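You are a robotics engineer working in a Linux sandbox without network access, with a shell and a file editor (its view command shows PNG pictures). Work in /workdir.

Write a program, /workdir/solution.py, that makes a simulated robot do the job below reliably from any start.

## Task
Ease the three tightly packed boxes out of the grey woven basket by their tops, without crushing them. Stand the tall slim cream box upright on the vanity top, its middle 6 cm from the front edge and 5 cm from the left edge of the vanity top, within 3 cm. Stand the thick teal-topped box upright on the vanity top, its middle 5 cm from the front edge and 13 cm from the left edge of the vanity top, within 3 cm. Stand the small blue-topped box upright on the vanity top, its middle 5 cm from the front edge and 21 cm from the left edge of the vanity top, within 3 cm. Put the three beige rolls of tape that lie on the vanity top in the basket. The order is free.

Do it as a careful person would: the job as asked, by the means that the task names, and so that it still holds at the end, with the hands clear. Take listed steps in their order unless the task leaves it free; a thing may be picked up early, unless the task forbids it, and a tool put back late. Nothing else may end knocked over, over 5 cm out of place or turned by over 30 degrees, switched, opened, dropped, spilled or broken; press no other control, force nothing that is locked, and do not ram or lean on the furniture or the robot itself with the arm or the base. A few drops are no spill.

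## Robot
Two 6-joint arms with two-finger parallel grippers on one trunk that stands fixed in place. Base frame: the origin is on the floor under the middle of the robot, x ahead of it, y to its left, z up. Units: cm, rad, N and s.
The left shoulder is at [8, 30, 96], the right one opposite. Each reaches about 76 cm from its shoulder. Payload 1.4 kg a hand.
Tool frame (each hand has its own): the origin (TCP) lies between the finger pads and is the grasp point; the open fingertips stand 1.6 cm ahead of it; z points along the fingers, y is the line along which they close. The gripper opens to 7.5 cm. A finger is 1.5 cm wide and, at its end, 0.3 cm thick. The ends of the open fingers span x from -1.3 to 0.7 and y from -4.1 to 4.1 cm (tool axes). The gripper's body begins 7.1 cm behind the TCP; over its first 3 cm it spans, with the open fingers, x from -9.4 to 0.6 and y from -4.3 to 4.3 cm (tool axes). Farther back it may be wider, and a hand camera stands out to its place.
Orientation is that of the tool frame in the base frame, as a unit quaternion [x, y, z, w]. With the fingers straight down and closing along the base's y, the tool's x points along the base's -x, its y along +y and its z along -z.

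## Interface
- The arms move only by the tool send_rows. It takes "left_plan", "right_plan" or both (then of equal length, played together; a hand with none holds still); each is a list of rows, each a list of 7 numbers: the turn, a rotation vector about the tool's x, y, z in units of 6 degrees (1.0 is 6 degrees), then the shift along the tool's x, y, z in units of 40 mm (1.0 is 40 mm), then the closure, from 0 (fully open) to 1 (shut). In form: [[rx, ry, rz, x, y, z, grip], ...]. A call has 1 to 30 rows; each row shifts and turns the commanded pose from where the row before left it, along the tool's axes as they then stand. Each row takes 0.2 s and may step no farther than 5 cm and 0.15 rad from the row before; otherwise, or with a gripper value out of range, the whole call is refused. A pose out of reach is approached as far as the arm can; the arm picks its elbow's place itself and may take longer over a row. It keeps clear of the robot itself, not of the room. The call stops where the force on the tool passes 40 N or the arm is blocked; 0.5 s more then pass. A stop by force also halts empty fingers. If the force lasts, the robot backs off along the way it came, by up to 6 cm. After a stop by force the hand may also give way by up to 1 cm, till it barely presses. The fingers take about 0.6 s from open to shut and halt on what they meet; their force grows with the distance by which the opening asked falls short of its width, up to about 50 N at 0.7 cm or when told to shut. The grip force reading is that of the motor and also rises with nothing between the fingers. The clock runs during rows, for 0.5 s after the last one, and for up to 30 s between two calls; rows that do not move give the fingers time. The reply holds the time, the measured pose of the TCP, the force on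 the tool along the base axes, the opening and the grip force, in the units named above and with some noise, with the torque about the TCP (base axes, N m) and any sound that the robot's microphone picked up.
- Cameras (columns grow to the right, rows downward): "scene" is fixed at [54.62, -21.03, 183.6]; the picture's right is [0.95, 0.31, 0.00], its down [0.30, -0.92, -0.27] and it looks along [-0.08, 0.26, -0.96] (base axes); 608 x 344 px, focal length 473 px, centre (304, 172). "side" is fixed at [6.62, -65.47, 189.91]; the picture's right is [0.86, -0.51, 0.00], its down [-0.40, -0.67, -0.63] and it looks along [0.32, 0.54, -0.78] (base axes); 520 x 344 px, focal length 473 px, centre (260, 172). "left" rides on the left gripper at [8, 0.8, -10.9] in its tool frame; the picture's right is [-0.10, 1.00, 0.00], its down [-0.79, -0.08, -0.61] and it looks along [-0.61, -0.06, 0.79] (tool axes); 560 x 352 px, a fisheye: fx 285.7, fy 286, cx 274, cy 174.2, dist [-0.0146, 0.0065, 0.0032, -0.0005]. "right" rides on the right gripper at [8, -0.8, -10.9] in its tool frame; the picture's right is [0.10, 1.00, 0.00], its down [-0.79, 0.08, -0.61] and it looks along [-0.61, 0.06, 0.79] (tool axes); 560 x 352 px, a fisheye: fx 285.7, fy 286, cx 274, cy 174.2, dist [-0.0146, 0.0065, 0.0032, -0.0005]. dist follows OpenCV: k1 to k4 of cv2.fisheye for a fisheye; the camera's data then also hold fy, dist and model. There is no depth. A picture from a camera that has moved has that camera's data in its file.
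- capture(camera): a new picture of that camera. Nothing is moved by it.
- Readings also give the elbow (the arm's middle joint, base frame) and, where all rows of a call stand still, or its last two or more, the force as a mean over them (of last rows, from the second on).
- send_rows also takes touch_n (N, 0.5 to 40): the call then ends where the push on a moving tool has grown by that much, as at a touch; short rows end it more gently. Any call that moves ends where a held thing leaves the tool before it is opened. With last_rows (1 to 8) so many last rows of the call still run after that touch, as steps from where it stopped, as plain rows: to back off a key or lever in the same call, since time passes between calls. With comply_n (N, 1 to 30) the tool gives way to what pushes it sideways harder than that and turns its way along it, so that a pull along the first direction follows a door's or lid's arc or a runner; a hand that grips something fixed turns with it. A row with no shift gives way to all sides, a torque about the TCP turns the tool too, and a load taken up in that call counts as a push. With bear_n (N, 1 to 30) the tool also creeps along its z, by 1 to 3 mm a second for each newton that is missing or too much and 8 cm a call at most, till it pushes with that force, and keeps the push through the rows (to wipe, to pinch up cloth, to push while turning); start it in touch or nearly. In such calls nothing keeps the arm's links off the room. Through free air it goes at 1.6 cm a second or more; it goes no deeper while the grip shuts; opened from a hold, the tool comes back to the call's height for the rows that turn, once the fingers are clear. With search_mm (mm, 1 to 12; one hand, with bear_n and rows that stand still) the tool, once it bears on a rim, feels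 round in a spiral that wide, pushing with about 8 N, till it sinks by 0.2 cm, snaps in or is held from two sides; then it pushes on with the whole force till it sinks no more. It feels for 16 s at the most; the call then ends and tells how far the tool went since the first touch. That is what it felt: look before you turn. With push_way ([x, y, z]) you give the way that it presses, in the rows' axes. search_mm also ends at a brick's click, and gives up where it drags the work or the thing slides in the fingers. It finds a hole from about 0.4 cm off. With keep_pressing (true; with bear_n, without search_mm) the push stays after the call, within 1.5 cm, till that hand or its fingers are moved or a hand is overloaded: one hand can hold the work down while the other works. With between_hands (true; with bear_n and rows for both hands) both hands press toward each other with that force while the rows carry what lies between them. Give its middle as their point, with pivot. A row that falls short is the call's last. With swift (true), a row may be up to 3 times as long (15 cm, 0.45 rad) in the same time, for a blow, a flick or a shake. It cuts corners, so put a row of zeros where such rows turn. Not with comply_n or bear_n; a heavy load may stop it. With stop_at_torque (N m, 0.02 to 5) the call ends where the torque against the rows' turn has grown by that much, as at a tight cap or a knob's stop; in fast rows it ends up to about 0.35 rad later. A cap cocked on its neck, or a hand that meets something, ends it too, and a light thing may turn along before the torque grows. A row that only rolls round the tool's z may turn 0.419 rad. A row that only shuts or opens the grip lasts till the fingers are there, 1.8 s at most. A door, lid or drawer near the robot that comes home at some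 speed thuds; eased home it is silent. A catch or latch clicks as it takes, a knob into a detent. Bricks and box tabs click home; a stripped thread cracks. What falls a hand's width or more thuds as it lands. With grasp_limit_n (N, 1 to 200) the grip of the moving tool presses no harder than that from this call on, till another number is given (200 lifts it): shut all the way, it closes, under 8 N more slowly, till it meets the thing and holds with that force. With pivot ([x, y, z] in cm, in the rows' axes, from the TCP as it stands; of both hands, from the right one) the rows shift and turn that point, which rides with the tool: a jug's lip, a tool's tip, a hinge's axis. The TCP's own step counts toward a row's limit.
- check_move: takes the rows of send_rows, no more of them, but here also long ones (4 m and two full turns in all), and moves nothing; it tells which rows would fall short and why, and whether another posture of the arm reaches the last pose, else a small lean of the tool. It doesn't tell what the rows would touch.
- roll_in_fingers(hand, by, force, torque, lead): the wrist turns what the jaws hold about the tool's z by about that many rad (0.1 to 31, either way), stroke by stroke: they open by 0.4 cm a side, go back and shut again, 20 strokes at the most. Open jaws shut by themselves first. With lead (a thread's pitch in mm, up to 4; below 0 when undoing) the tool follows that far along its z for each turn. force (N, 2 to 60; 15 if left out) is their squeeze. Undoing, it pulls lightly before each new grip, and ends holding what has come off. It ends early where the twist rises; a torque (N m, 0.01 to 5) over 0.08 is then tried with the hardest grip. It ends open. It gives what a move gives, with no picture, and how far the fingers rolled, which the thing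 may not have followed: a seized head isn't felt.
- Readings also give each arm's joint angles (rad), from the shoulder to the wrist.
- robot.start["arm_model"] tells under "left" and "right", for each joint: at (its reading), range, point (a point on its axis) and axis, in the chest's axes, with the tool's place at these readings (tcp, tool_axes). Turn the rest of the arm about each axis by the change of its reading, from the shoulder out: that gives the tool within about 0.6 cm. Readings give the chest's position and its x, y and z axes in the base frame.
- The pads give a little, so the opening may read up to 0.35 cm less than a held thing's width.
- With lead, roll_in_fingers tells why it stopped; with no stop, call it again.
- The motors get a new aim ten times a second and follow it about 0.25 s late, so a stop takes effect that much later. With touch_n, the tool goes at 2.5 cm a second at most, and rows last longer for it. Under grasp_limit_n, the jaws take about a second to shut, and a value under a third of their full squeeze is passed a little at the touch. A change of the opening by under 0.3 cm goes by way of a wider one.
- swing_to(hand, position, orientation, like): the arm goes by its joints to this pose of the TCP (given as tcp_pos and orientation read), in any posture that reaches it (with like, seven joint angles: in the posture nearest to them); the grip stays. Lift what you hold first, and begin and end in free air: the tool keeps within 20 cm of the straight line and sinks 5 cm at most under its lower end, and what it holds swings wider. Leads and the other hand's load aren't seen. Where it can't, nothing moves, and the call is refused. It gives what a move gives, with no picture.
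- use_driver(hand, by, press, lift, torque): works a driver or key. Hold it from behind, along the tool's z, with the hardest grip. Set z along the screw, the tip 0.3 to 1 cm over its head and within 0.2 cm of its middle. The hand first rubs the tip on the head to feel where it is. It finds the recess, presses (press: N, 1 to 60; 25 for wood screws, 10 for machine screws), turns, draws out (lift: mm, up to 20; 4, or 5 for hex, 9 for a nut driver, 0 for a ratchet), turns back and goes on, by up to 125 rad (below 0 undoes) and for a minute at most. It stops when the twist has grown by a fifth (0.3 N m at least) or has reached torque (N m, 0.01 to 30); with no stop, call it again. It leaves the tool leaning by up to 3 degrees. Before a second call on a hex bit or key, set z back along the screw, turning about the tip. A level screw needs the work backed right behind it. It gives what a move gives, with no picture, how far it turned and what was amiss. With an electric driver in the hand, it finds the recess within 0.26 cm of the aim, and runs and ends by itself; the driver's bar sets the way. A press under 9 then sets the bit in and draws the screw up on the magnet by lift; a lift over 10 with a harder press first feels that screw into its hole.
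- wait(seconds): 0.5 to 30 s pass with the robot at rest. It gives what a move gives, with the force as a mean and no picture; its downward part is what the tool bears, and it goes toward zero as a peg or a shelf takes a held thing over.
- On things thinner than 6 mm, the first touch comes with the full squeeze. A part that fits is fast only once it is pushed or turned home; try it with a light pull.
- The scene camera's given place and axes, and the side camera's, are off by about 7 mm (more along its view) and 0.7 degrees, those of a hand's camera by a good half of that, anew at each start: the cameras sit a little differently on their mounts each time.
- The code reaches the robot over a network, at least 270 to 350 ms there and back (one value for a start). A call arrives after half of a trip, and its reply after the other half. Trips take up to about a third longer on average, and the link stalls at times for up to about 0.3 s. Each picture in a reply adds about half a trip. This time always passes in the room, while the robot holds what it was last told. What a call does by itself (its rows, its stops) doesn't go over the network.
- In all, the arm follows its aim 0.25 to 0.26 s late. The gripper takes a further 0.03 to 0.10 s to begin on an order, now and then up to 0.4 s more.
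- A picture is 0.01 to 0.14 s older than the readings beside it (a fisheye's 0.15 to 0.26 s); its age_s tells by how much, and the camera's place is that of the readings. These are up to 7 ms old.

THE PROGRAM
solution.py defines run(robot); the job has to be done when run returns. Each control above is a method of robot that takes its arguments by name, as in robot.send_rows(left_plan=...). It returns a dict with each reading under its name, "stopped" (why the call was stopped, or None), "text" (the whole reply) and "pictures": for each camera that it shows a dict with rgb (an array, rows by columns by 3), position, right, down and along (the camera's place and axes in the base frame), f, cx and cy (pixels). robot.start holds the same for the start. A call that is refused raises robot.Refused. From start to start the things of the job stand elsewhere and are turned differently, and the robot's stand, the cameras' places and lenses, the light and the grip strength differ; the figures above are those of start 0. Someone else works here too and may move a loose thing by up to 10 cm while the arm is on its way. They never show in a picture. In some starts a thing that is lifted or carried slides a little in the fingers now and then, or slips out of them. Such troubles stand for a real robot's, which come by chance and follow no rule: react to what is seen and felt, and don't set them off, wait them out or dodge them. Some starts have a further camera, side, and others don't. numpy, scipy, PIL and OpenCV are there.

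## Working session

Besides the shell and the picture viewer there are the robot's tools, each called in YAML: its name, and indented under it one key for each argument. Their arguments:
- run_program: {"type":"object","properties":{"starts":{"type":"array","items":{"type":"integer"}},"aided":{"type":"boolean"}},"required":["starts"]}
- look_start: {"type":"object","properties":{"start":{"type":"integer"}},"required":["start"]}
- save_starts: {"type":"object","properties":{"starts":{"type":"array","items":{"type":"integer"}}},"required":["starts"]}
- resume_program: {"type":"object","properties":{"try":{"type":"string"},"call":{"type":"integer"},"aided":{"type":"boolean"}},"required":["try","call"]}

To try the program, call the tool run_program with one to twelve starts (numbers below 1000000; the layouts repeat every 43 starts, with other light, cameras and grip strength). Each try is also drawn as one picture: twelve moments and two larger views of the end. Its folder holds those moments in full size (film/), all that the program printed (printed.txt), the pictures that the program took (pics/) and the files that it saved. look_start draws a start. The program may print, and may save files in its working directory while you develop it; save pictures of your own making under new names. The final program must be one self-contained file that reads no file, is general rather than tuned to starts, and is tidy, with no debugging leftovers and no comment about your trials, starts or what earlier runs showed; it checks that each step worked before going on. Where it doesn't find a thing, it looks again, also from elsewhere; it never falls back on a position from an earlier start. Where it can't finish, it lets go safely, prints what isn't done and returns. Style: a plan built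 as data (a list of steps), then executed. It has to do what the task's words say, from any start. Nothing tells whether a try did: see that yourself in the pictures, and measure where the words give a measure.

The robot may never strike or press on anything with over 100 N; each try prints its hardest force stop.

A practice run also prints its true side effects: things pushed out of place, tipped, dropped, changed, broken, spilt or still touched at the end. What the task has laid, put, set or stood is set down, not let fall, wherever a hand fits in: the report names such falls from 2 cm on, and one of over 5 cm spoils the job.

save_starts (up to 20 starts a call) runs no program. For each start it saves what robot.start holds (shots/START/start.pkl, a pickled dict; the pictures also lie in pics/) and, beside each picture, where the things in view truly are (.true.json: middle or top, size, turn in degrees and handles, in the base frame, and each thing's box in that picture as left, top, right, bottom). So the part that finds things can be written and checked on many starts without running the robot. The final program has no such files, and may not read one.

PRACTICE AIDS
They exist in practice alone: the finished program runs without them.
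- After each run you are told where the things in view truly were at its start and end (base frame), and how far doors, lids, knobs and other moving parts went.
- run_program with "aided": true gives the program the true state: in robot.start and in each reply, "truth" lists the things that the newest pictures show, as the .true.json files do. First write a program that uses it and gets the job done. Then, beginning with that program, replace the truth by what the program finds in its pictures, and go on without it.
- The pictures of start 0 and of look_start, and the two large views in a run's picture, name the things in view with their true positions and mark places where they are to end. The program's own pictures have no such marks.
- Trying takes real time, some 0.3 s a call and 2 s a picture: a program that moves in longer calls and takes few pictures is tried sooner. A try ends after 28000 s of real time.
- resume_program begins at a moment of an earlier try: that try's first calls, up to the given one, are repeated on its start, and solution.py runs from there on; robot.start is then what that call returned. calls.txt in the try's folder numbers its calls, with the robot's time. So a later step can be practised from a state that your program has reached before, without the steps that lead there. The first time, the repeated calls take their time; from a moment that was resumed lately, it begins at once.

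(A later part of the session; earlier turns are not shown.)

run_program:
  starts: [108,101,104]
  aided: true

```text
start 108: the program ran to its end; ended at 570 s after 488 calls; force stops 0; side effects: none; picture: runs/024_start108/film.png
truly, at the start (base frame, cm): scent refill box middle [62.2, 6.2, 94.5], turned 0.0 degrees; vanity top left end top [61.0, 13.5, 85.0], turned -90.0 degrees; cotton buds box middle [62.2, 10.6, 92.8], turned 0.0 degrees; gauze box middle [62.2, 3.3, 90.3], turned 0.0 degrees; plaster tape roll middle [55.5, -2.5, 85.8], turned -90.0 degrees; woven basket middle [62.2, 7.5, 89.4], turned -90.0 degrees; plaster tape roll middle [49.7, -3.5, 85.8], turned -90.0 degrees; plaster tape roll middle [49.7, -11.2, 85.8], turned -6.0 degrees; hand brush middle [40.2, 53.2, 74.8], turned -90.0 degrees; dustpan middle [43.2, 53.2, 73.6], turned -90.0 degrees; hand cream sachet middle [60.0, -60.0, 85.2], turned -90.0 degrees; squeezed toothpaste tube middle [51.9, -69.0, 85.9], turned -90.0 degrees; candle glass middle [54.8, 40.8, 111.7], turned -90.0 degrees; squeezed toothpaste tube cap middle [58.8, -69.0, 86.7], turned -90.0 degrees; first aid tin middle [51.2, 51.8, 111.1], turned -90.0 degrees
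truly, at the end (base frame, cm): scent refill box middle [53.4, 19.4, 94.1], turned 5.0 degrees; vanity top left end top [61.0, 13.5, 85.0], turned -90.0 degrees; cotton buds box middle [63.0, 14.2, 92.8], turned -31.0 degrees; gauze box middle [51.8, 4.4, 89.9], turned -1.0 degrees; plaster tape roll middle [55.5, -2.5, 85.8], turned -90.0 degrees; woven basket middle [61.5, 11.4, 89.4], turned -119.0 degrees; plaster tape roll middle [49.7, -3.5, 85.8], turned -90.0 degrees; plaster tape roll middle [49.7, -11.2, 85.8], turned -6.0 degrees; room spray bottle middle [55.4, 28.3, 117.9], turned -160.0 degrees; spray trigger middle [54.5, 30.8, 123.8], turned to -0.0 degrees (shut 0.0, open 22.0); candle glass middle [54.8, 40.8, 111.7], turned -90.0 degrees; squeezed toothpaste tube middle [51.9, -69.0, 85.9], turned -90.0 degrees; hand cream sachet middle [60.0, -60.0, 85.2], turned -90.0 degrees; squeezed toothpaste tube cap middle [58.8, -69.0, 86.7], turned -90.0 degrees
truly, parts that move: first aid tin lid turns from 0 (shut) to 100 (open) degrees: -0 at the start, -0 to -0 on the way, -0 at the end; spray trigger turns from 0 (shut) to 22 (open) degrees: -0 at the start, -0 to -0 on the way, -0 at the end; soap dispenser pump slides from 0 (shut) to 14 (open) mm: -0 at the start, -0 to -0 on the way, -0 at the end
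ft edge: the place for the teal is taken
put roll 1 of 3 in the basket: a box is still in the basket
put roll 1 of 3 in the basket: a box is still in the basket
put roll 1 of 3 in the basket: a box is still in the basket
put roll 2 of 3 in the basket: a box is still in the basket
put roll 2 of 3 in the basket: a box is still in the basket
put roll 2 of 3 in the basket: a box is still in the basket
put roll 3 of 3 in the basket: a box is still in the basket
put roll 3 of 3 in the basket: a box is still in the basket
put roll 3 of 3 in the basket: a box is still in the basket
stand the teal box 5 cm from the front edge and 13 cm from the left edge: the place for the teal is taken
stand the teal box 5 cm from the front edge and 13 cm from the left edge: the place for the teal is taken
stand the teal box 5 cm from the front edge and 13 cm from the left edge: the place for the teal is taken
put roll 1 of 3 in the basket: a box is still in the basket
put roll 1 of 3 in the basket: a box is still in the basket
put roll 1 of 3 in the basket: a box is still in the basket
put roll 2 of 3 in the basket: a box is still in the basket
put roll 2 of 3 in the basket: a box is still in the basket
put roll 2 of 3 in the basket: a box is still in the basket
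put roll 3 of 3 in the basket: a box is still in the basket
put roll 3 of 3 in the basket: a box is still in the basket
put roll 3 of 3 in the basket: a box is still in the basket
stand the teal box 5 cm from the front edge and 13 cm from the left edge: the place for the teal is taken
stand the teal box 5 cm from the front edge and 13 cm from the left edge: the place for the teal is taken
stand the teal box 5 cm from the front edge and 13 cm from the left edge: the place for the teal is taken
put roll 1 of 3 in the basket: a box is still in the basket
put roll 1 of 3 in the basket: a box is still in the basket
put roll 1 of 3 in the basket: a box is still in the basket
put roll 2 of 3 in the basket: a box is still in the basket
put roll 2 of 3 in the basket: a box is still in the basket
put roll 2 of 3 in the basket: a box is still in the basket
put roll 3 of 3 in the basket: a box is still in the basket
put roll 3 of 3 in the basket: a box is still in the basket
put roll 3 of 3 in the basket: a box is still in the basket
not done: stand the teal box 5 cm from the front edge and 13 cm from the left edge
not done: put roll 1 of 3 in the basket
not done: put roll 2 of 3 in the basket
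not done: put roll 3 of 3 in the basket

start 101: the program ran to its end; ended at 514 s after 436 calls; force stops 0; side effects: none; picture: runs/024_start101/film.png
truly, at the start (base frame, cm): scent refill box middle [72.2, 2.2, 94.5], turned 0.0 degrees; vanity top left end top [71.0, 8.5, 85.0], turned -90.0 degrees; cotton buds box middle [72.2, 6.6, 92.8], turned 0.0 degrees; gauze box middle [72.2, -0.7, 90.3], turned 0.0 degrees; plaster tape roll middle [65.5, -6.5, 85.8], turned -90.0 degrees; woven basket middle [72.2, 3.5, 89.4], turned -90.0 degrees; plaster tape roll middle [59.7, -7.5, 85.8], turned -90.0 degrees; plaster tape roll middle [59.7, -13.5, 85.8], turned -90.0 degrees; hand brush middle [50.2, 48.2, 74.8], turned -90.0 degrees; dustpan middle [53.2, 48.2, 73.6], turned -90.0 degrees; candle glass middle [64.8, 35.8, 111.7], turned -90.0 degrees; first aid tin middle [61.2, 46.8, 111.1], turned -90.0 degrees; first aid tin lid middle [61.2, 46.8, 115.5], turned to -0.0 degrees (shut 0.0, open 100.0)
truly, at the end (base frame, cm): scent refill box middle [62.9, 13.8, 94.1], turned 5.0 degrees; vanity top left end top [71.0, 8.5, 85.0], turned -90.0 degrees; cotton buds box middle [72.2, 6.7, 92.8], turned 1.0 degrees; gauze box middle [62.2, -1.1, 89.9], turned -7.0 degrees; plaster tape roll middle [65.5, -6.5, 85.8], turned -90.0 degrees; woven basket middle [72.2, 3.5, 89.4], turned -90.0 degrees; plaster tape roll middle [59.7, -7.5, 85.8], turned -90.0 degrees; plaster tape roll middle [59.7, -13.5, 85.8], turned -90.0 degrees; room spray bottle middle [65.4, 23.3, 117.9], turned -160.0 degrees; spray trigger middle [64.5, 25.8, 123.8], turned to -0.0 degrees (shut 0.0, open 22.0); candle glass middle [64.8, 35.8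, 111.7], turned -90.0 degrees
truly, parts that move: first aid tin lid turns from 0 (shut) to 100 (open) degrees: -0 at the start, -0 to -0 on the way, -0 at the end; spray trigger turns from 0 (shut) to 22 (open) degrees: -0 at the start, -0 to -0 on the way, -0 at the end; soap dispenser pump slides from 0 (shut) to 14 (open) mm: -0 at the start, -0 to -0 on the way, -0 at the end; heater stop valve turns from 0 (shut) to 90 (open) degrees: 90 at the start, 90 to 90 on the way, 90 at the end; green purge knob turns from 0 (shut) to 90 (open) degrees: 0 at the start, 0 to 0 on the way, 0 at the end
 is no way to grasp the teal
put roll 1 of 3 in the basket: a box is still in the basket
put roll 1 of 3 in the basket: a box is still in the basket
put roll 1 of 3 in the basket: a box is still in the basket
put roll 2 of 3 in the basket: a box is still in the basket
put roll 2 of 3 in the basket: a box is still in the basket
put roll 2 of 3 in the basket: a box is still in the basket
put roll 3 of 3 in the basket: a box is still in the basket
put roll 3 of 3 in the basket: a box is still in the basket
put roll 3 of 3 in the basket: a box is still in the basket
stand the teal box 5 cm from the front edge and 13 cm from the left edge: there is no way to grasp the teal
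stand the teal box 5 cm from the front edge and 13 cm from the left edge: there is no way to grasp the teal
stand the teal box 5 cm from the front edge and 13 cm from the left edge: there is no way to grasp the teal
put roll 1 of 3 in the basket: a box is still in the basket
put roll 1 of 3 in the basket: a box is still in the basket
put roll 1 of 3 in the basket: a box is still in the basket
put roll 2 of 3 in the basket: a box is still in the basket
put roll 2 of 3 in the basket: a box is still in the basket
put roll 2 of 3 in the basket: a box is still in the basket
put roll 3 of 3 in the basket: a box is still in the basket
put roll 3 of 3 in the basket: a box is still in the basket
put roll 3 of 3 in the basket: a box is still in the basket
stand the teal box 5 cm from the front edge and 13 cm from the left edge: there is no way to grasp the teal
stand the teal box 5 cm from the front edge and 13 cm from the left edge: there is no way to grasp the teal
stand the teal box 5 cm from the front edge and 13 cm from the left edge: there is no way to grasp the teal
put roll 1 of 3 in the basket: a box is still in the basket
put roll 1 of 3 in the basket: a box is still in the basket
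put roll 1 of 3 in the basket: a box is still in the basket
put roll 2 of 3 in the basket: a box is still in the basket
put roll 2 of 3 in the basket: a box is still in the basket
put roll 2 of 3 in the basket: a box is still in the basket
put roll 3 of 3 in the basket: a box is still in the basket
put roll 3 of 3 in the basket: a box is still in the basket
put roll 3 of 3 in the basket: a box is still in the basket
not done: stand the teal box 5 cm from the front edge and 13 cm from the left edge
not done: put roll 1 of 3 in the basket
not done: put roll 2 of 3 in the basket
not done: put roll 3 of 3 in the basket

start 104: the program ran to its end; ended at 488 s after 424 calls; force stops 0; side effects: none; picture: runs/024_start104/film.png
truly, at the start (base frame, cm): scent refill box middle [72.2, 12.7, 94.5], turned 0.0 degrees; vanity top left end top [71.0, 18.5, 85.0], turned -90.0 degrees; cotton buds box middle [72.2, 17.1, 92.8], turned 0.0 degrees; gauze box middle [72.2, 9.8, 90.3], turned 0.0 degrees; plaster tape roll middle [65.5, 4.0, 85.8], turned -90.0 degrees; woven basket middle [72.2, 14.0, 89.4], turned -90.0 degrees; plaster tape roll middle [59.7, 3.0, 85.8], turned -90.0 degrees; plaster tape roll middle [60.9, -3.9, 85.8], turned -1.0 degrees; hand cream sachet middle [70.0, -55.0, 85.2], turned -90.0 degrees; squeezed toothpaste tube middle [61.9, -64.0, 85.9], turned -90.0 degrees; hand brush middle [50.2, 58.2, 74.8], turned -90.0 degrees; candle glass middle [64.8, 45.8, 111.7], turned -90.0 degrees; dustpan middle [53.2, 58.2, 73.6], turned -90.0 degrees; room spray bottle middle [65.4, 33.3, 117.9], turned -160.0 degrees
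truly, at the end (base frame, cm): scent refill box middle [64.1, 24.2, 94.1], turned 5.0 degrees; vanity top left end top [71.0, 18.5, 85.0], turned -90.0 degrees; cotton buds box middle [72.2, 17.1, 92.8], turned 0.0 degrees; gauze box middle [61.5, 9.2, 89.9], turned 0.0 degrees; plaster tape roll middle [65.5, 4.0, 85.8], turned -90.0 degrees; woven basket middle [72.2, 14.0, 89.4], turned -90.0 degrees; plaster tape roll middle [59.7, 3.0, 85.8], turned -90.0 degrees; plaster tape roll middle [60.9, -3.9, 85.8], turned -1.0 degrees; room spray bottle middle [65.4, 33.3, 117.9], turned -160.0 degrees; spray trigger middle [64.5, 35.8, 123.8], turned to -0.0 degrees (shut 0.0, open 22.0); candle glass middle [64.8, 45.8, 111.7], turned -90.0 degrees; squeezed toothpaste tube middle [61.9, -64.0, 85.9], turned -90.0 degrees
truly, parts that move: spray trigger turns from 0 (shut) to 22 (open) degrees: -0 at the start, -0 to -0 on the way, -0 at the end; soap dispenser pump slides from 0 (shut) to 14 (open) mm: -0 at the start, -0 to -0 on the way, -0 at the end; first aid tin lid turns from 0 (shut) to 100 (open) degrees: -0 at the start, -0 to -0 on the way, -0 at the end; heater stop valve turns from 0 (shut) to 90 (open) degrees: 90 at the start, 90 to 90 on the way, 90 at the end; green purge knob turns from 0 (shut) to 90 (open) degrees: 0 at the start, 0 to 0 on the way, 0 at the end
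 is no way to grasp the teal
put roll 1 of 3 in the basket: a box is still in the basket
put roll 1 of 3 in the basket: a box is still in the basket
put roll 1 of 3 in the basket: a box is still in the basket
put roll 2 of 3 in the basket: a box is still in the basket
put roll 2 of 3 in the basket: a box is still in the basket
put roll 2 of 3 in the basket: a box is still in the basket
put roll 3 of 3 in the basket: a box is still in the basket
put roll 3 of 3 in the basket: a box is still in the basket
put roll 3 of 3 in the basket: a box is still in the basket
stand the teal box 5 cm from the front edge and 13 cm from the left edge: there is no way to grasp the teal
stand the teal box 5 cm from the front edge and 13 cm from the left edge: there is no way to grasp the teal
stand the teal box 5 cm from the front edge and 13 cm from the left edge: there is no way to grasp the teal
put roll 1 of 3 in the basket: a box is still in the basket
put roll 1 of 3 in the basket: a box is still in the basket
put roll 1 of 3 in the basket: a box is still in the basket
put roll 2 of 3 in the basket: a box is still in the basket
put roll 2 of 3 in the basket: a box is still in the basket
put roll 2 of 3 in the basket: a box is still in the basket
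put roll 3 of 3 in the basket: a box is still in the basket
put roll 3 of 3 in the basket: a box is still in the basket
put roll 3 of 3 in the basket: a box is still in the basket
stand the teal box 5 cm from the front edge and 13 cm from the left edge: there is no way to grasp the teal
stand the teal box 5 cm from the front edge and 13 cm from the left edge: there is no way to grasp the teal
stand the teal box 5 cm from the front edge and 13 cm from the left edge: there is no way to grasp the teal
put roll 1 of 3 in the basket: a box is still in the basket
put roll 1 of 3 in the basket: a box is still in the basket
put roll 1 of 3 in the basket: a box is still in the basket
put roll 2 of 3 in the basket: a box is still in the basket
put roll 2 of 3 in the basket: a box is still in the basket
put roll 2 of 3 in the basket: a box is still in the basket
put roll 3 of 3 in the basket: a box is still in the basket
put roll 3 of 3 in the basket: a box is still in the basket
put roll 3 of 3 in the basket: a box is still in the basket
not done: stand the teal box 5 cm from the front edge and 13 cm from the left edge
not done: put roll 1 of 3 in the basket
not done: put roll 2 of 3 in the basket
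not done: put roll 3 of 3 in the basket
```

```bash
cd /workdir && ls && ./lg2 024 | head -60 && cat src/e_job.py
```

```text
bak
dev
lg
lg2
mk.sh
pics
runs
shots
solution.py
src
start0
summ.py
## /workdir/runs/024_start101 survey shift [0.2 0.0 0.0] F,L off [-0.1 0.1] ['scene', 'side'] [] 7 end t 511.8
   TROUBLE in plan_box there is no way to grasp the teal
   TROUBLE in stand_box there is no way to grasp the teal
== recover t77
   TROUBLE in plan_box there is no way to grasp the teal
   TROUBLE in stand_box there is no way to grasp the teal
== recover t87
   TROUBLE in plan_box there is no way to grasp the teal
   TROUBLE in stand_box there is no way to grasp the teal
== recover t98
   TROUBLE in stow_roll a box is still in the basket
== recover t170
   TROUBLE in stow_roll a box is still in the basket
== recover t180
   TROUBLE in stow_roll a box is still in the basket
## /workdir/runs/024_start104 survey shift [0.5 -1.0 0.0] F,L off [-0.1 0.1] ['scene', 'side'] []  end t 485.7
   TROUBLE in plan_box there is no way to grasp the teal
   TROUBLE in stand_box there is no way to grasp the teal
== recover t65
   TROUBLE in plan_box there is no way to grasp the teal
   TROUBLE in stand_box there is no way to grasp the teal
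== recover t75
   TROUBLE in plan_box there is no way to grasp the teal
   TROUBLE in stand_box there is no way to grasp the teal
== recover t85
   TROUBLE in stow_roll a box is still in the basket
== recover t150
   TROUBLE in stow_roll a box is still in the basket
== recover t159
   TROUBLE in stow_roll a box is still in the basket
## /workdir/runs/024_start108 survey shift [1.1 1.7 0.0] F,L off [-0.0 0.1] ['scene', 'side'] [] 7 end t 567.6
   TROUBLE in stand_box the cream does not clear the rim
== recover t46
   TROUBLE in route there is no free way
    GONE teal #29 1
    GONE teal #30 2
    GONE blue #30 2
    GONE basket #30 2
    seek teal 0.53 [63.8 15.6 92.8] -27
   TROUBLE in stand_box the place for the teal is taken
== recover t153
   TROUBLE in stand_box the place for the teal is taken
== recover t162
   TROUBLE in stand_box the place for the teal is taken
== recover t172

# ---------------------------------------------------------------- choosing grasps and places

def heading_of(box):
    return (np.degrees(box.yaw) + 90) % 180 - 90


def box_grasp(box, tilt, ahead, depth):
    return grasp_pose(box, heading_of(box), tilt, ahead, box.top - depth)


def roll_grasp(roll, heading, tilt):
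    return grasp_pose(roll, heading, tilt, 0.2, TOP + 0.35)


def plan_place(world, box, goal, wish, yaw):
    """The box at the free place nearest to the wish, well within the goal's tolerance."""
    spots = level_lattice(2.0, 0.1) + [*goal, TOP + box.half[2]]
    spots = spots[np.linalg.norm(spots[:, :2] - goal, axis=1) < 2.0]
    for spot in spots[np.argsort(np.linalg.norm(spots[:, :2] - wish, axis=1))]:
        target = box.at(spot, about(2, yaw + box.yaw - np.radians(heading_of(box))))
        skin = target.place(target.skin())
        if all(d.min() > 0.5 for kind, d in world.without(box.name).distances(skin) if kind != "top"):
            return target
    raise Trouble(f"the place for the {box.name} is taken")


def plan_rest(hand, world):
    """The held thing at the nearest free place on the vanity top where the hand can put it down."""
    load = hand.load
    upright = load.at([*load.pos[:2], TOP + load.half[2]], about(2, load.yaw))
    shifts = level_lattice(16, 1.0)
    shifts = shifts[upright.pos[0] + shifts[:, 0] > world.front + max(3.0, load.half[0])]
    p, R = carried(hand.pose, load, upright)
    p, R = p + shifts, np.tile(R, (len(shifts), 1, 1))
    usable = hand.reaches(p, R, 0.5) & hand.reaches(p + 3 * UP, R, 0.5)
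    usable[usable] = room(hand, world, p[usable] + 1.4 * UP, R[usable], hand.gap + 0.9, hand.held) > 0.9
    if not usable.any():
        raise Trouble(f"there is no place to put the {load.name} down")
    return upright.at(upright.pos + min(shifts[usable], key=np.linalg.norm))


def plan_box(hand, world, box, target):
    """The tilt, place and depth of a grasp at the box's top that suits both taking it and setting it down."""
    others, width = world.without(box.name), 2 * box.half[1]
    lift = UP * (world["basket"].top + 2.2 - box.foot if world.in_basket(box) else 2.0)
    best = (-np.inf, None, None)
    for tilt, ahead, depth in itertools.product(range(30, 91, 3), (1.5, 0.5, -0.7, -1.9), (4.0, 3.0, 2.4, 1.7, 1.1)):
        grasp = box_grasp(box, tilt, ahead, depth)
        place = carried(grasp, box, target)
        taking, leaving = (stack([backed(pose, distance, 45) for distance in (0, 2.5, 5.5)]) for pose in (grasp, place))
        if not hand.reaches(*join([taking, leaving, stack([shifted(grasp, lift), shifted(place, lift)])]), 0.5).all():
            continue
        spare = min(room(hand, others, *taking, width + 1.3).min(), room(hand, others, *leaving, width + 0.9).min(),
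                    box.distance(grasp[0] + BODY[:, :3] @ grasp[1].T).min() - 0.8)
        score = 3 * min(spare, 0.05) + 0.2 * min(spare, 1.0) + 0.15 * depth + 0.08 * min(ahead, 0.5) - 0.003 * tilt
        best = max(best, (score, spare, (tilt, ahead, depth)), key=lambda choice: choice[0])
    if best[1] is None or best[1] < -0.6:
        raise Trouble(f"there is no way to grasp the {box.name}")
    return best[2]


def plan_roll(hand, world, roll, tried):
    """How much room the best grasp of the roll has, and its heading and tilt. Grasps like those tried come last."""
    choices = np.array(list(itertools.product(range(-60, 41, 5), range(20, 76, 5)))) * [SIGN[hand.side], 1]
    ways = [stack([backed(roll_grasp(roll, *choice), distance, 65) for choice in choices]) for distance in (0, 2.5, 5.5)]
    usable = np.all([hand.reaches(*way, 0.5) for way in ways], 0)
    if not usable.any():
        return -np.inf, None
    choices = choices[usable]
    spare = np.min([room(hand, world.without(roll.name), p[usable], R[usable], 6.3, low=True) for p, R in ways], 0)
    cost = np.abs(choices - [-10 * SIGN[hand.side], 50]) @ [0.002, 0.006]
    for choice in tried:
        cost += 0.3 * (np.linalg.norm(choices - choice, axis=1) < 12)
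    best = np.argmax(np.minimum(spare, 1.0) - cost)
    return spare[best], choices[best]


def plan_drop(hand, world, held, earlier):
    """The lowest pose in the basket that the hand can get to with the roll, and the pose above it to begin at."""
    basket = world["basket"]
    spots = basket.place(lattice((1.7, 0.85), (2.4, 0.6), (0, 1)))
    R = np.array([aim(heading, tilt) for heading in range(-20, 51, 5) for tilt in range(30, 86, 4)])
    spots, R = np.repeat(spots, len(R), 0), np.tile(R, (len(spots), 1, 1))
    p = spots - R @ held.pos
    near = hand.reaches(p + 4 * UP, R, 0.2)
    spots, p, R = spots[near], p[near], R[near]
    sink = np.minimum(headroom(hand, world, p, R, 5.9, held), basket.pos[2] - TOP - 1.8 - 1.4 * len(earlier))
    p = p - sink[:, None] * UP
    above = p + np.maximum(2.0, basket.half[2] + 2.6 + sink)[:, None] * UP
    slant = np.arccos(np.abs((R @ held.R)[:, 2, 2]).clip(0, 1))
    cost = 1.5 * slant - sink + 0.1 * np.linalg.norm(spots - basket.pos, axis=1)
    for before in earlier:
        cost += 0.2 * np.maximum(0, 4 - np.linalg.norm(spots[:, :2] - before[:2], axis=1))
    cost[~(hand.reaches(p, R, 0.5) & hand.reaches(above, R, 0.5))] = np.inf
    if not np.isfinite(cost).any():
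        raise Trouble("the hand cannot get to the basket")
    best = cost.argmin()
    return (p[best], R[best]), (above[best], R[best])


def release_height(hand, world):
    """How low the hand can bring a roll in the basket."""
    roll = model("roll")
    p, R = roll_grasp(roll, 0, 55)
    try:
        return plan_drop(hand, world, roll.at((roll.pos - p) @ R, R.T), [])[0][0][2]
    except Trouble:
        return np.inf


# ---------------------------------------------------------------- the work

GRIP_FORCE = {"cream": 15, "teal": 17, "blue": 12, "roll": 15}   # N: firm, and far from what dents a box
SEEN = 0.25   # how well a thing's edges must match in the hand's picture for it to count as seen
REST = {"left": (np.array([28.0, 30.0, 100.0]), aim(0, 5)), "right": (np.array([28.0, -40.0, 96.0]), aim(0, 0))}


class Job:
    """The robot and what it knows of the scene."""

    def __init__(self, robot):
        self.robot = robot
        self.hands = {side: Hand(robot, side) for side in SIGN}
        self.hand = self.hands["left"]   # the one at work
        self.cameras = {name: None for name in ("scene", "side") if name in robot.start["pictures"]}
        self.world = None
        self.origin = None    # the held thing as it stood before it was taken
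        self.missing = {}     # things lost from sight, as they were last known
        self.stowed = {}      # where each roll was let go in the basket
        self.tried = {}       # the grasps that each hand has tried on each roll

    # ---- seeing

    def view(self, camera):
        return View(self.robot.capture(camera=camera)["pictures"][camera])

    def fixed_view(self, camera):
        view = self.view(camera)
        view.pose = self.cameras[camera] or view.pose
        for hand in self.hands.values():
            mask_arm(view, hand)
        return view

    def fixed_views(self):
        return [self.fixed_view(camera) for camera in self.cameras]

    def hand_view(self):
        hand = self.hand
        view = self.view(hand.side)
        if not hand.sightings:
            hand.mount = find_mount(view, hand.side)
        mask_hand(view, hand)
        view.pose = camera_pose(hand)
        return view

    def look(self, target=None):
        """Look with the hand's camera. Gives the view; fails if the target should show in it and does not."""
        view, world = self.hand_view(), self.world
        if self.hand.held:
            register_load(self.hand, view, world)
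        scores = register(self.hand, view, list(world), [world.vanity], target)
        if scores.get(target, 1) < SEEN and view.visible(world[target], [*world, world.vanity])[2] > 0.25:
            raise Trouble(f"the {target} is not where it should be")
        return view

    def outlooks(self):
        """Views to find the basket in: the fixed cameras', then the hand's from several places."""
        for camera in self.cameras:
            yield self.fixed_view(camera)
        for y in (20.0, 5.0, -10.0):
            self.hand.move((np.array([34.0, y, 112.0]), aim(0, 30)), speed=3)
            yield self.hand_view()

    def go_to_lookout(self, basket, aside):
        """Take the open hand to where its camera has the basket, the things around it and the front edge in view."""
        heading = 0 if self.hand.side == "left" else 15
        x, y, _ = basket.pos + about(2, np.radians(heading)) @ [-24.5, aside - 3, 0]
        if self.world is None:
            self.hand.move((np.array([min(x, 50), y, 105]), aim(heading, 39)), speed=3)
        else:
            self.travel((np.array([min(x, self.world.front - 11), y, 107]), aim(heading, 39)))
        self.hand.open_to(OPEN)

    def take_bearings(self, basket, things):
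        """Find out for the first time where the hand truly is. Gives its view."""
        hand = self.hand
        for aside in (0.0, -5.0, -10.0):
            self.go_to_lookout(basket, aside)
            view = self.hand_view()
            first_bearing(hand, view, things)
            scores = register(hand, view, things, doubt=(1.0, 0.04))
            if sum(score > 0.35 for score in scores.values()) > len(things) / 2:
                return view
            hand.error, hand.sightings = np.zeros(6), []
        raise Trouble("the hand's camera does not show the things where the others do")

    def survey(self):
        """Clear the view, find everything, and bring all the cameras in line with one another."""
        for side, hand in self.hands.items():
            hand.move(REST[side], speed=3)
        for view in self.outlooks():
            score, things = seek_basket(view)
            if score > FOUND["box"]:
                break
        else:
            raise Trouble("the packed basket is not to be seen")
        basket = things[-1]
        for name in ROLLS:
            score, found = seek([view], [model(name)], things, basket.pos, 34)
            if score > FOUND["roll"]:
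                things += found
        views = [self.take_bearings(basket, things)]
        for camera in list(self.cameras):
            view = self.fixed_view(camera)
            if bring_in_line(view, things) > 0.3:
                self.cameras[camera] = view.pose
                views.append(view)
            else:
                del self.cameras[camera]
        for aside in (-6.0, -12.0, None):
            score, vanity = seek_vanity(views, things)
            if score > 0.25:
                break
            if aside is None:
                raise Trouble("the edges of the vanity top are not to be seen")
            self.go_to_lookout(basket, aside)
            views.append(self.hand_view())
            register(self.hand, views[-1], things)
        self.world = World(vanity, things)
        self.missing = {name: model(name).at(basket.pos) for name in ROLLS if name not in self.world.things}
        self.update(views)

    def find(self, views, name, near):
        """Search the views for a thing that is not in the model, and put it there. Gives whether it was found."""
        score, (thing,) = seek(views, [model(name)], self.world, near, 34 if name in ROLLS else 15)
        if score > FOUND[thing.kind]:
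            if thing.kind == "box" and self.world.in_basket(thing):
                thing, = best_near(views, [thing.at(thing.pos + BASKET_WALL * UP)], self.world, 0.6, 0.1, [-2, 0, 2])[2]
            thing.doubt = 0.6
            self.world = self.world.including(thing)
        return name in self.world.things

    def find_missing(self, views):
        for last in sorted(self.missing.values(), key=lambda thing: -thing.half[2]):
            if self.find(views, last.name, last.pos):
                del self.missing[last.name]

    def update(self, views):
        """Search the views for what is missing, has moved or has come out of the basket again."""
        self.find_missing(views)
        world = self.world
        gone = [thing for thing in world if is_gone(views, thing, world)]
        if any(thing.kind == "basket" for thing in gone):
            group = sorted(filter(world.in_basket, world), key=lambda thing: -thing.top)
            score, found = seek(views, group, world, group[0].pos, 14)
            if score > FOUND["basket"]:
                world = world.including(*found)
                gone = [thing for thing in world if thing.kind != "basket" and is_gone(views, thing, world)]
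        self.missing.update({thing.name: thing for thing in gone})
        self.world = world.without(*self.missing)
        if gone:
            self.find_missing(views)
        for name, spot in list(self.stowed.items())[-1:]:
            if self.find(views, name, spot):
                del self.stowed[name]
        for view in views:
            if view.fisheye is None:
                refine(view, list(self.world))

    def check_scene(self):
        """Look with a fixed camera whether anything has been moved, and follow it. Gives the names of what has."""
        before = self.world
        for camera in list(self.cameras)[:1]:
            view = self.fixed_view(camera)
            if any(is_gone([view], thing, before) for thing in before):
                self.update([view, *map(self.fixed_view, list(self.cameras)[1:])])
            else:
                refine(view, list(before))
        now = self.world.things
        return [thing.name for thing in before if thing.name not in now or np.linalg.norm(now[thing.name].pos - thing.pos) > 0.8]

    def overview(self):
        """Take the hand out of the way and look at everything with all cameras, again if something is missing."""
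        self.update(self.fixed_views())
        for aside in (0.0, -9.0):
            self.go_to_lookout(self.world.things.get("basket") or self.missing["basket"], aside)
            self.update([self.look(), *self.fixed_views()])
            if not self.missing:
                break

    # ---- handling

    def travel(self, goal, speed=2.5):
        self.hand.move(*route(self.hand, self.world, goal), speed=speed)

    def use(self, side):
        """Let that hand take over, the other one drawing back."""
        if side != self.hand.side:
            self.travel(REST[self.hand.side])
            self.hand = self.hands[side]
        if not self.hand.sightings:
            self.take_bearings(self.world["basket"], list(self.world))

    def close_in(self, name, grasp_of, gap, slope):
        """Go to the grasp, looking on the way and following the thing as it is seen."""
        hand = self.hand
        self.travel(backed(grasp_of(self.world[name]), 7.5, slope))
        hand.open_to(gap)
        for moved in self.check_scene():
            raise Trouble(f"the {moved} has moved")
        for distance in (7.5, 3.0, 0.0):
            for _ in range(4):
                hand.settle(backed(grasp_of(self.world[name]), distance, slope), 0.12 + 0.05 * distance)
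                self.look(name)
                off = backed(grasp_of(self.world[name]), distance, slope)[0] - hand.pose[0]
                if np.linalg.norm(off) < 0.25 + 0.1 * distance:
                    break

    def take(self, name):
        hand, thing = self.hand, self.world[name]
        gap, hand.empty_sag = hand.gap, hand.sag
        hand.shut(GRIP_FORCE[name.split()[0]])
        if abs(hand.gap - 2 * thing.half[1] + 0.15) > 0.55:
            hand.open_to(gap)
            raise Trouble(f"the fingers missed the {name}")
        hand.held, self.origin = hand.in_tool_frame(thing), thing
        hand.held.pos[1] = 0.0
        if self.world.in_basket(thing):
            for other in filter(self.world.in_basket, self.world):
                other.doubt = 0.6
        self.world = self.world.without(name)

    def holds(self):
        return self.hand.held is not None and self.hand.gap > 2 * self.hand.held.half[1] - 0.8

    def check_hold(self):
        if not self.holds():
            raise Trouble(f"the {self.origin.name} slipped out")

    def grasp_depth(self):
        return self.hand.load.top - (self.hand.pose[0] + self.hand.pose[1] @ TIP)[2]

    def lift_out(self):
        """Ease the held box straight up till its foot is well over the rim, and draw it back from the basket."""
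        hand, basket, depth = self.hand, self.world["basket"], self.grasp_depth()
        (x, y, z), R = hand.pose
        hand.move((np.array([x, y, z + 1.3]), R), speed=0.8)
        for _ in range(6):
            heights = hand.pose[0][2] + np.arange(0, min(5.5, basket.top + 3.4 - hand.load.foot), 0.1)
            poses = [(np.array([x, y, height]), R) for height in heights]
            poses = [pose for pose in poses if hand.reaches(*stack([pose]), 0.2)[0]]
            if len(poses) < 6:
                break
            hand.move(poses[-1], speed=0.8)
            self.check_hold()
            self.look()
            if self.grasp_depth() < 0.5 * depth:
                raise Trouble(f"the {self.origin.name} has slid down in the fingers")
        if hand.load.foot < basket.top + 1.0:
            raise Trouble(f"the {self.origin.name} does not clear the rim")
        options = [shifted(hand.pose, side * R[:, 1]) for side in (0, -0.8, 0.8)]
        clear = options[np.argmax(room(hand, self.world, *stack(options), hand.gap, hand.held).round(1))]
        axis = np.abs(basket.R[0]).argmax()
        back = basket.R[:, axis] * np.sign(basket.R[0, axis])
        out = (hand.load.pos - basket.pos) @ back + basket.half[axis] + hand.held.half[0] + 1.2
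        hand.move(clear, shifted(clear, -out * back), speed=1.2)
        self.check_hold()

    def set_down(self, choose_place):
        """Bring the held thing over a place that is still free when it gets there, lower it till it stands, and let go."""
        hand = self.hand
        for _ in range(3):
            target = choose_place()
            self.travel(shifted(carried(hand.pose, hand.load, target), 3.0 * UP), speed=1.2)
            self.check_hold()
            self.look()
            if not self.check_scene():
                break
        self.travel(shifted(carried(hand.pose, hand.load, target), UP), speed=1.2)
        self.check_hold()
        self.look()
        self.lower(carried(hand.pose, hand.load, target))

    def lower(self, place):
        """Go down in small steps, to the place and if need be farther, till the hand is held up. Then let go."""
        hand = self.hand
        for height in np.arange(hand.pose[0][2] - place[0][2] - 0.6, -3.5, -0.4):
            if hand.move(shifted(place, height * UP), speed=0.4, free=False)[2] < -0.65:
                break
            self.check_hold()
        else:
            raise Trouble(f"the {self.origin.name} met no ground")
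        hand.sag = hand.empty_sag
        hand.move(hand.pose, free=False)
        self.look()
        load, hand.held = hand.load, None
        floor = TOP + BASKET_WALL * self.world.in_basket(load)
        self.world = self.world.including(load.at([*load.pos[:2], floor + load.half[2]], about(2, load.yaw)))
        hand.open_to(2 * load.half[1] + 0.9, rows=3)
        self.back_off()

    def back_off(self):
        for slope in (45, 25, 0):
            pose = backed(self.hand.pose, 5.5, slope)
            if self.hand.reaches(*stack([pose]))[0]:
                self.hand.move(pose, speed=1.0)
                break

    def put_down(self):
        """Get rid of what is held without letting it fall: back into its slot if it is still in it, else nearby."""
        hand, load = self.hand, self.hand.load
        if load.kind == "box" and self.world.in_basket(load) and load.foot < self.world["basket"].top + 0.5:
            self.lower(carried(hand.pose, load, self.origin))
            return
        try:
            self.set_down(lambda: plan_rest(hand, self.world))
        except Trouble:
            if not self.holds() or hand.load.pos[0] < self.world.front + 2:
                raise
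            self.lower(shifted(hand.pose, (TOP - hand.load.foot) * UP))

    def recover(self):
        """After a trouble: put down what is still held, get clear, and look at everything anew."""
        hand = self.hand
        if hand.held:
            hand.send([[0.0] * 6 + [hand.closure]] * 2)
        if self.holds():
            self.put_down()
        else:
            if hand.held:
                load, hand.held, hand.sag = hand.load, None, hand.empty_sag
                if load.kind == "roll" and self.world.in_basket(load):
                    self.stowed[load.name] = load.pos
                else:
                    self.missing[load.name] = load
            self.back_off()
        self.overview()

    # ---- the kinds of steps

    def stand_box(self, name, goal, wish, yaw):
        self.use("left")
        self.check_scene()
        box = self.world[name]
        grasp = plan_box(self.hand, self.world, box, plan_place(self.world, box, goal, wish, yaw))
        self.close_in(name, lambda box: box_grasp(box, *grasp), 2 * box.half[1] + 1.3, 45)
        self.take(name)
        if self.world.in_basket(self.origin):
            self.lift_out()
        self.set_down(lambda: plan_place(self.world, self.origin, goal, wish, yaw))
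        self.look(name)

    def choose_roll(self):
        """The hand and the roll to go on with: a low release and a roomy grasp count, an earlier failure against."""
        choices = []
        for side, hand in self.hands.items():
            height = release_height(hand, self.world) - 0.7 * (hand is self.hand)
            for name in set(ROLLS) & set(self.world.things) if np.isfinite(height) else ():
                tried = self.tried.setdefault((side, name), [])
                spare, _ = plan_roll(hand, self.world, self.world[name], tried)
                if spare > -0.8:
                    choices.append((min(spare, 1.5) - 0.6 * height - len(tried), side, name))
        if not choices:
            raise Trouble("there is no roll to be seen that a hand can bring to the basket")
        return max(choices)[1:]

    def stow_roll(self):
        self.check_scene()
        if any(self.world.in_basket(self.world[name]) for name in BOXES):
            raise Trouble("a box is still in the basket")
        side, name = self.choose_roll()
        self.use(side)
        hand = self.hand
        spare, grasp = plan_roll(hand, self.world, self.world[name], self.tried[side, name])
        if grasp is None:
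            raise Trouble(f"the {name} is out of reach")
        self.tried[side, name].append(grasp)
        self.close_in(name, lambda roll: roll_grasp(roll, *grasp), 6.3 + np.clip(spare - 0.4, 0, 0.8), 65)
        self.take(name)
        hand.move(backed(hand.pose, 4.0, 75), speed=1.0)
        for _ in range(3):
            self.check_hold()
            self.travel(plan_drop(hand, self.world, hand.held, self.stowed.values())[1], speed=1.8)
            self.check_hold()
            self.look()
            if not self.check_scene():
                break
        low, above = plan_drop(hand, self.world, hand.held, self.stowed.values())
        self.travel(above, speed=1.0)
        hand.settle(above, 0.2)
        hand.move(low, speed=0.7)
        self.check_hold()
        self.stowed[name], hand.held = hand.load.pos, None
        hand.open_to(5.9, rows=2)
        hand.move(above, speed=1.0)
        self.update(self.fixed_views())
        if name not in self.stowed:
            raise Trouble(f"the {name} did not stay in the basket")


# ---------------------------------------------------------------- the plan

class Stand(NamedTuple):
    """Stand a box that far from the front and left edges; aside and yaw leave room for the hand."""
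    box: str
    front: float
    left: float
    aside: tuple
    yaw: float

    def goal(self, world):
        return np.array([world.front + self.front, world.left - self.left])

    def is_done(self, job):
        box = job.world.things.get(self.box)
        return box is not None and np.linalg.norm(box.pos[:2] - self.goal(job.world)) < 2.4

    def do(self, job):
        goal = self.goal(job.world)
        job.stand_box(self.box, goal, goal + self.aside, np.radians(self.yaw))

    def __str__(self):
        return f"stand the {self.box} box {self.front} cm from the front edge and {self.left} cm from the left edge"


class Stow(NamedTuple):
    """Put a roll in the basket, to make that many."""
    count: int

    def is_done(self, job):
        return len(job.stowed) >= self.count

    def do(self, job):
        job.stow_roll()

    def __str__(self):
        return f"put roll {self.count} of {len(ROLLS)} in the basket"


PLAN = [Stand("cream", 6, 5, (-0.2, -0.9), 6),
        Stand("teal", 5, 13, (-0.3, -0.1), 0),
        Stand("blue", 5, 21, (-0.3, 0.3), 0),
        Stow(1), Stow(2), Stow(3)]
ROUNDS, TRIES = 3, 3


def recover(job):
    """Get back to a safe and known state, though something may go wrong on the way there too."""
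    for _ in range(TRIES - 1):
        try:
            return job.recover()
        except Trouble as trouble:
            print("while recovering:", trouble)
    job.recover()


def execute(job, plan):
    """Do each step that is not done, and go through the plan again till a last look finds all of it done."""
    for _ in range(ROUNDS):
        for step in plan:
            for _ in range(TRIES):
                if step.is_done(job):
                    break
                try:
                    step.do(job)
                except Trouble as trouble:
                    print(f"{step}: {trouble}")
                    recover(job)
        try:
            job.overview()
        except Trouble:
            recover(job)
        if all(step.is_done(job) for step in plan):
            break


def run(robot):
    job = Job(robot)
    try:
        job.survey()
        execute(job, PLAN)
    except Trouble as trouble:
        print("giving up:", trouble)
    for step in PLAN:
        if job.world is None or not step.is_done(job):
            print("not done:", step)
```

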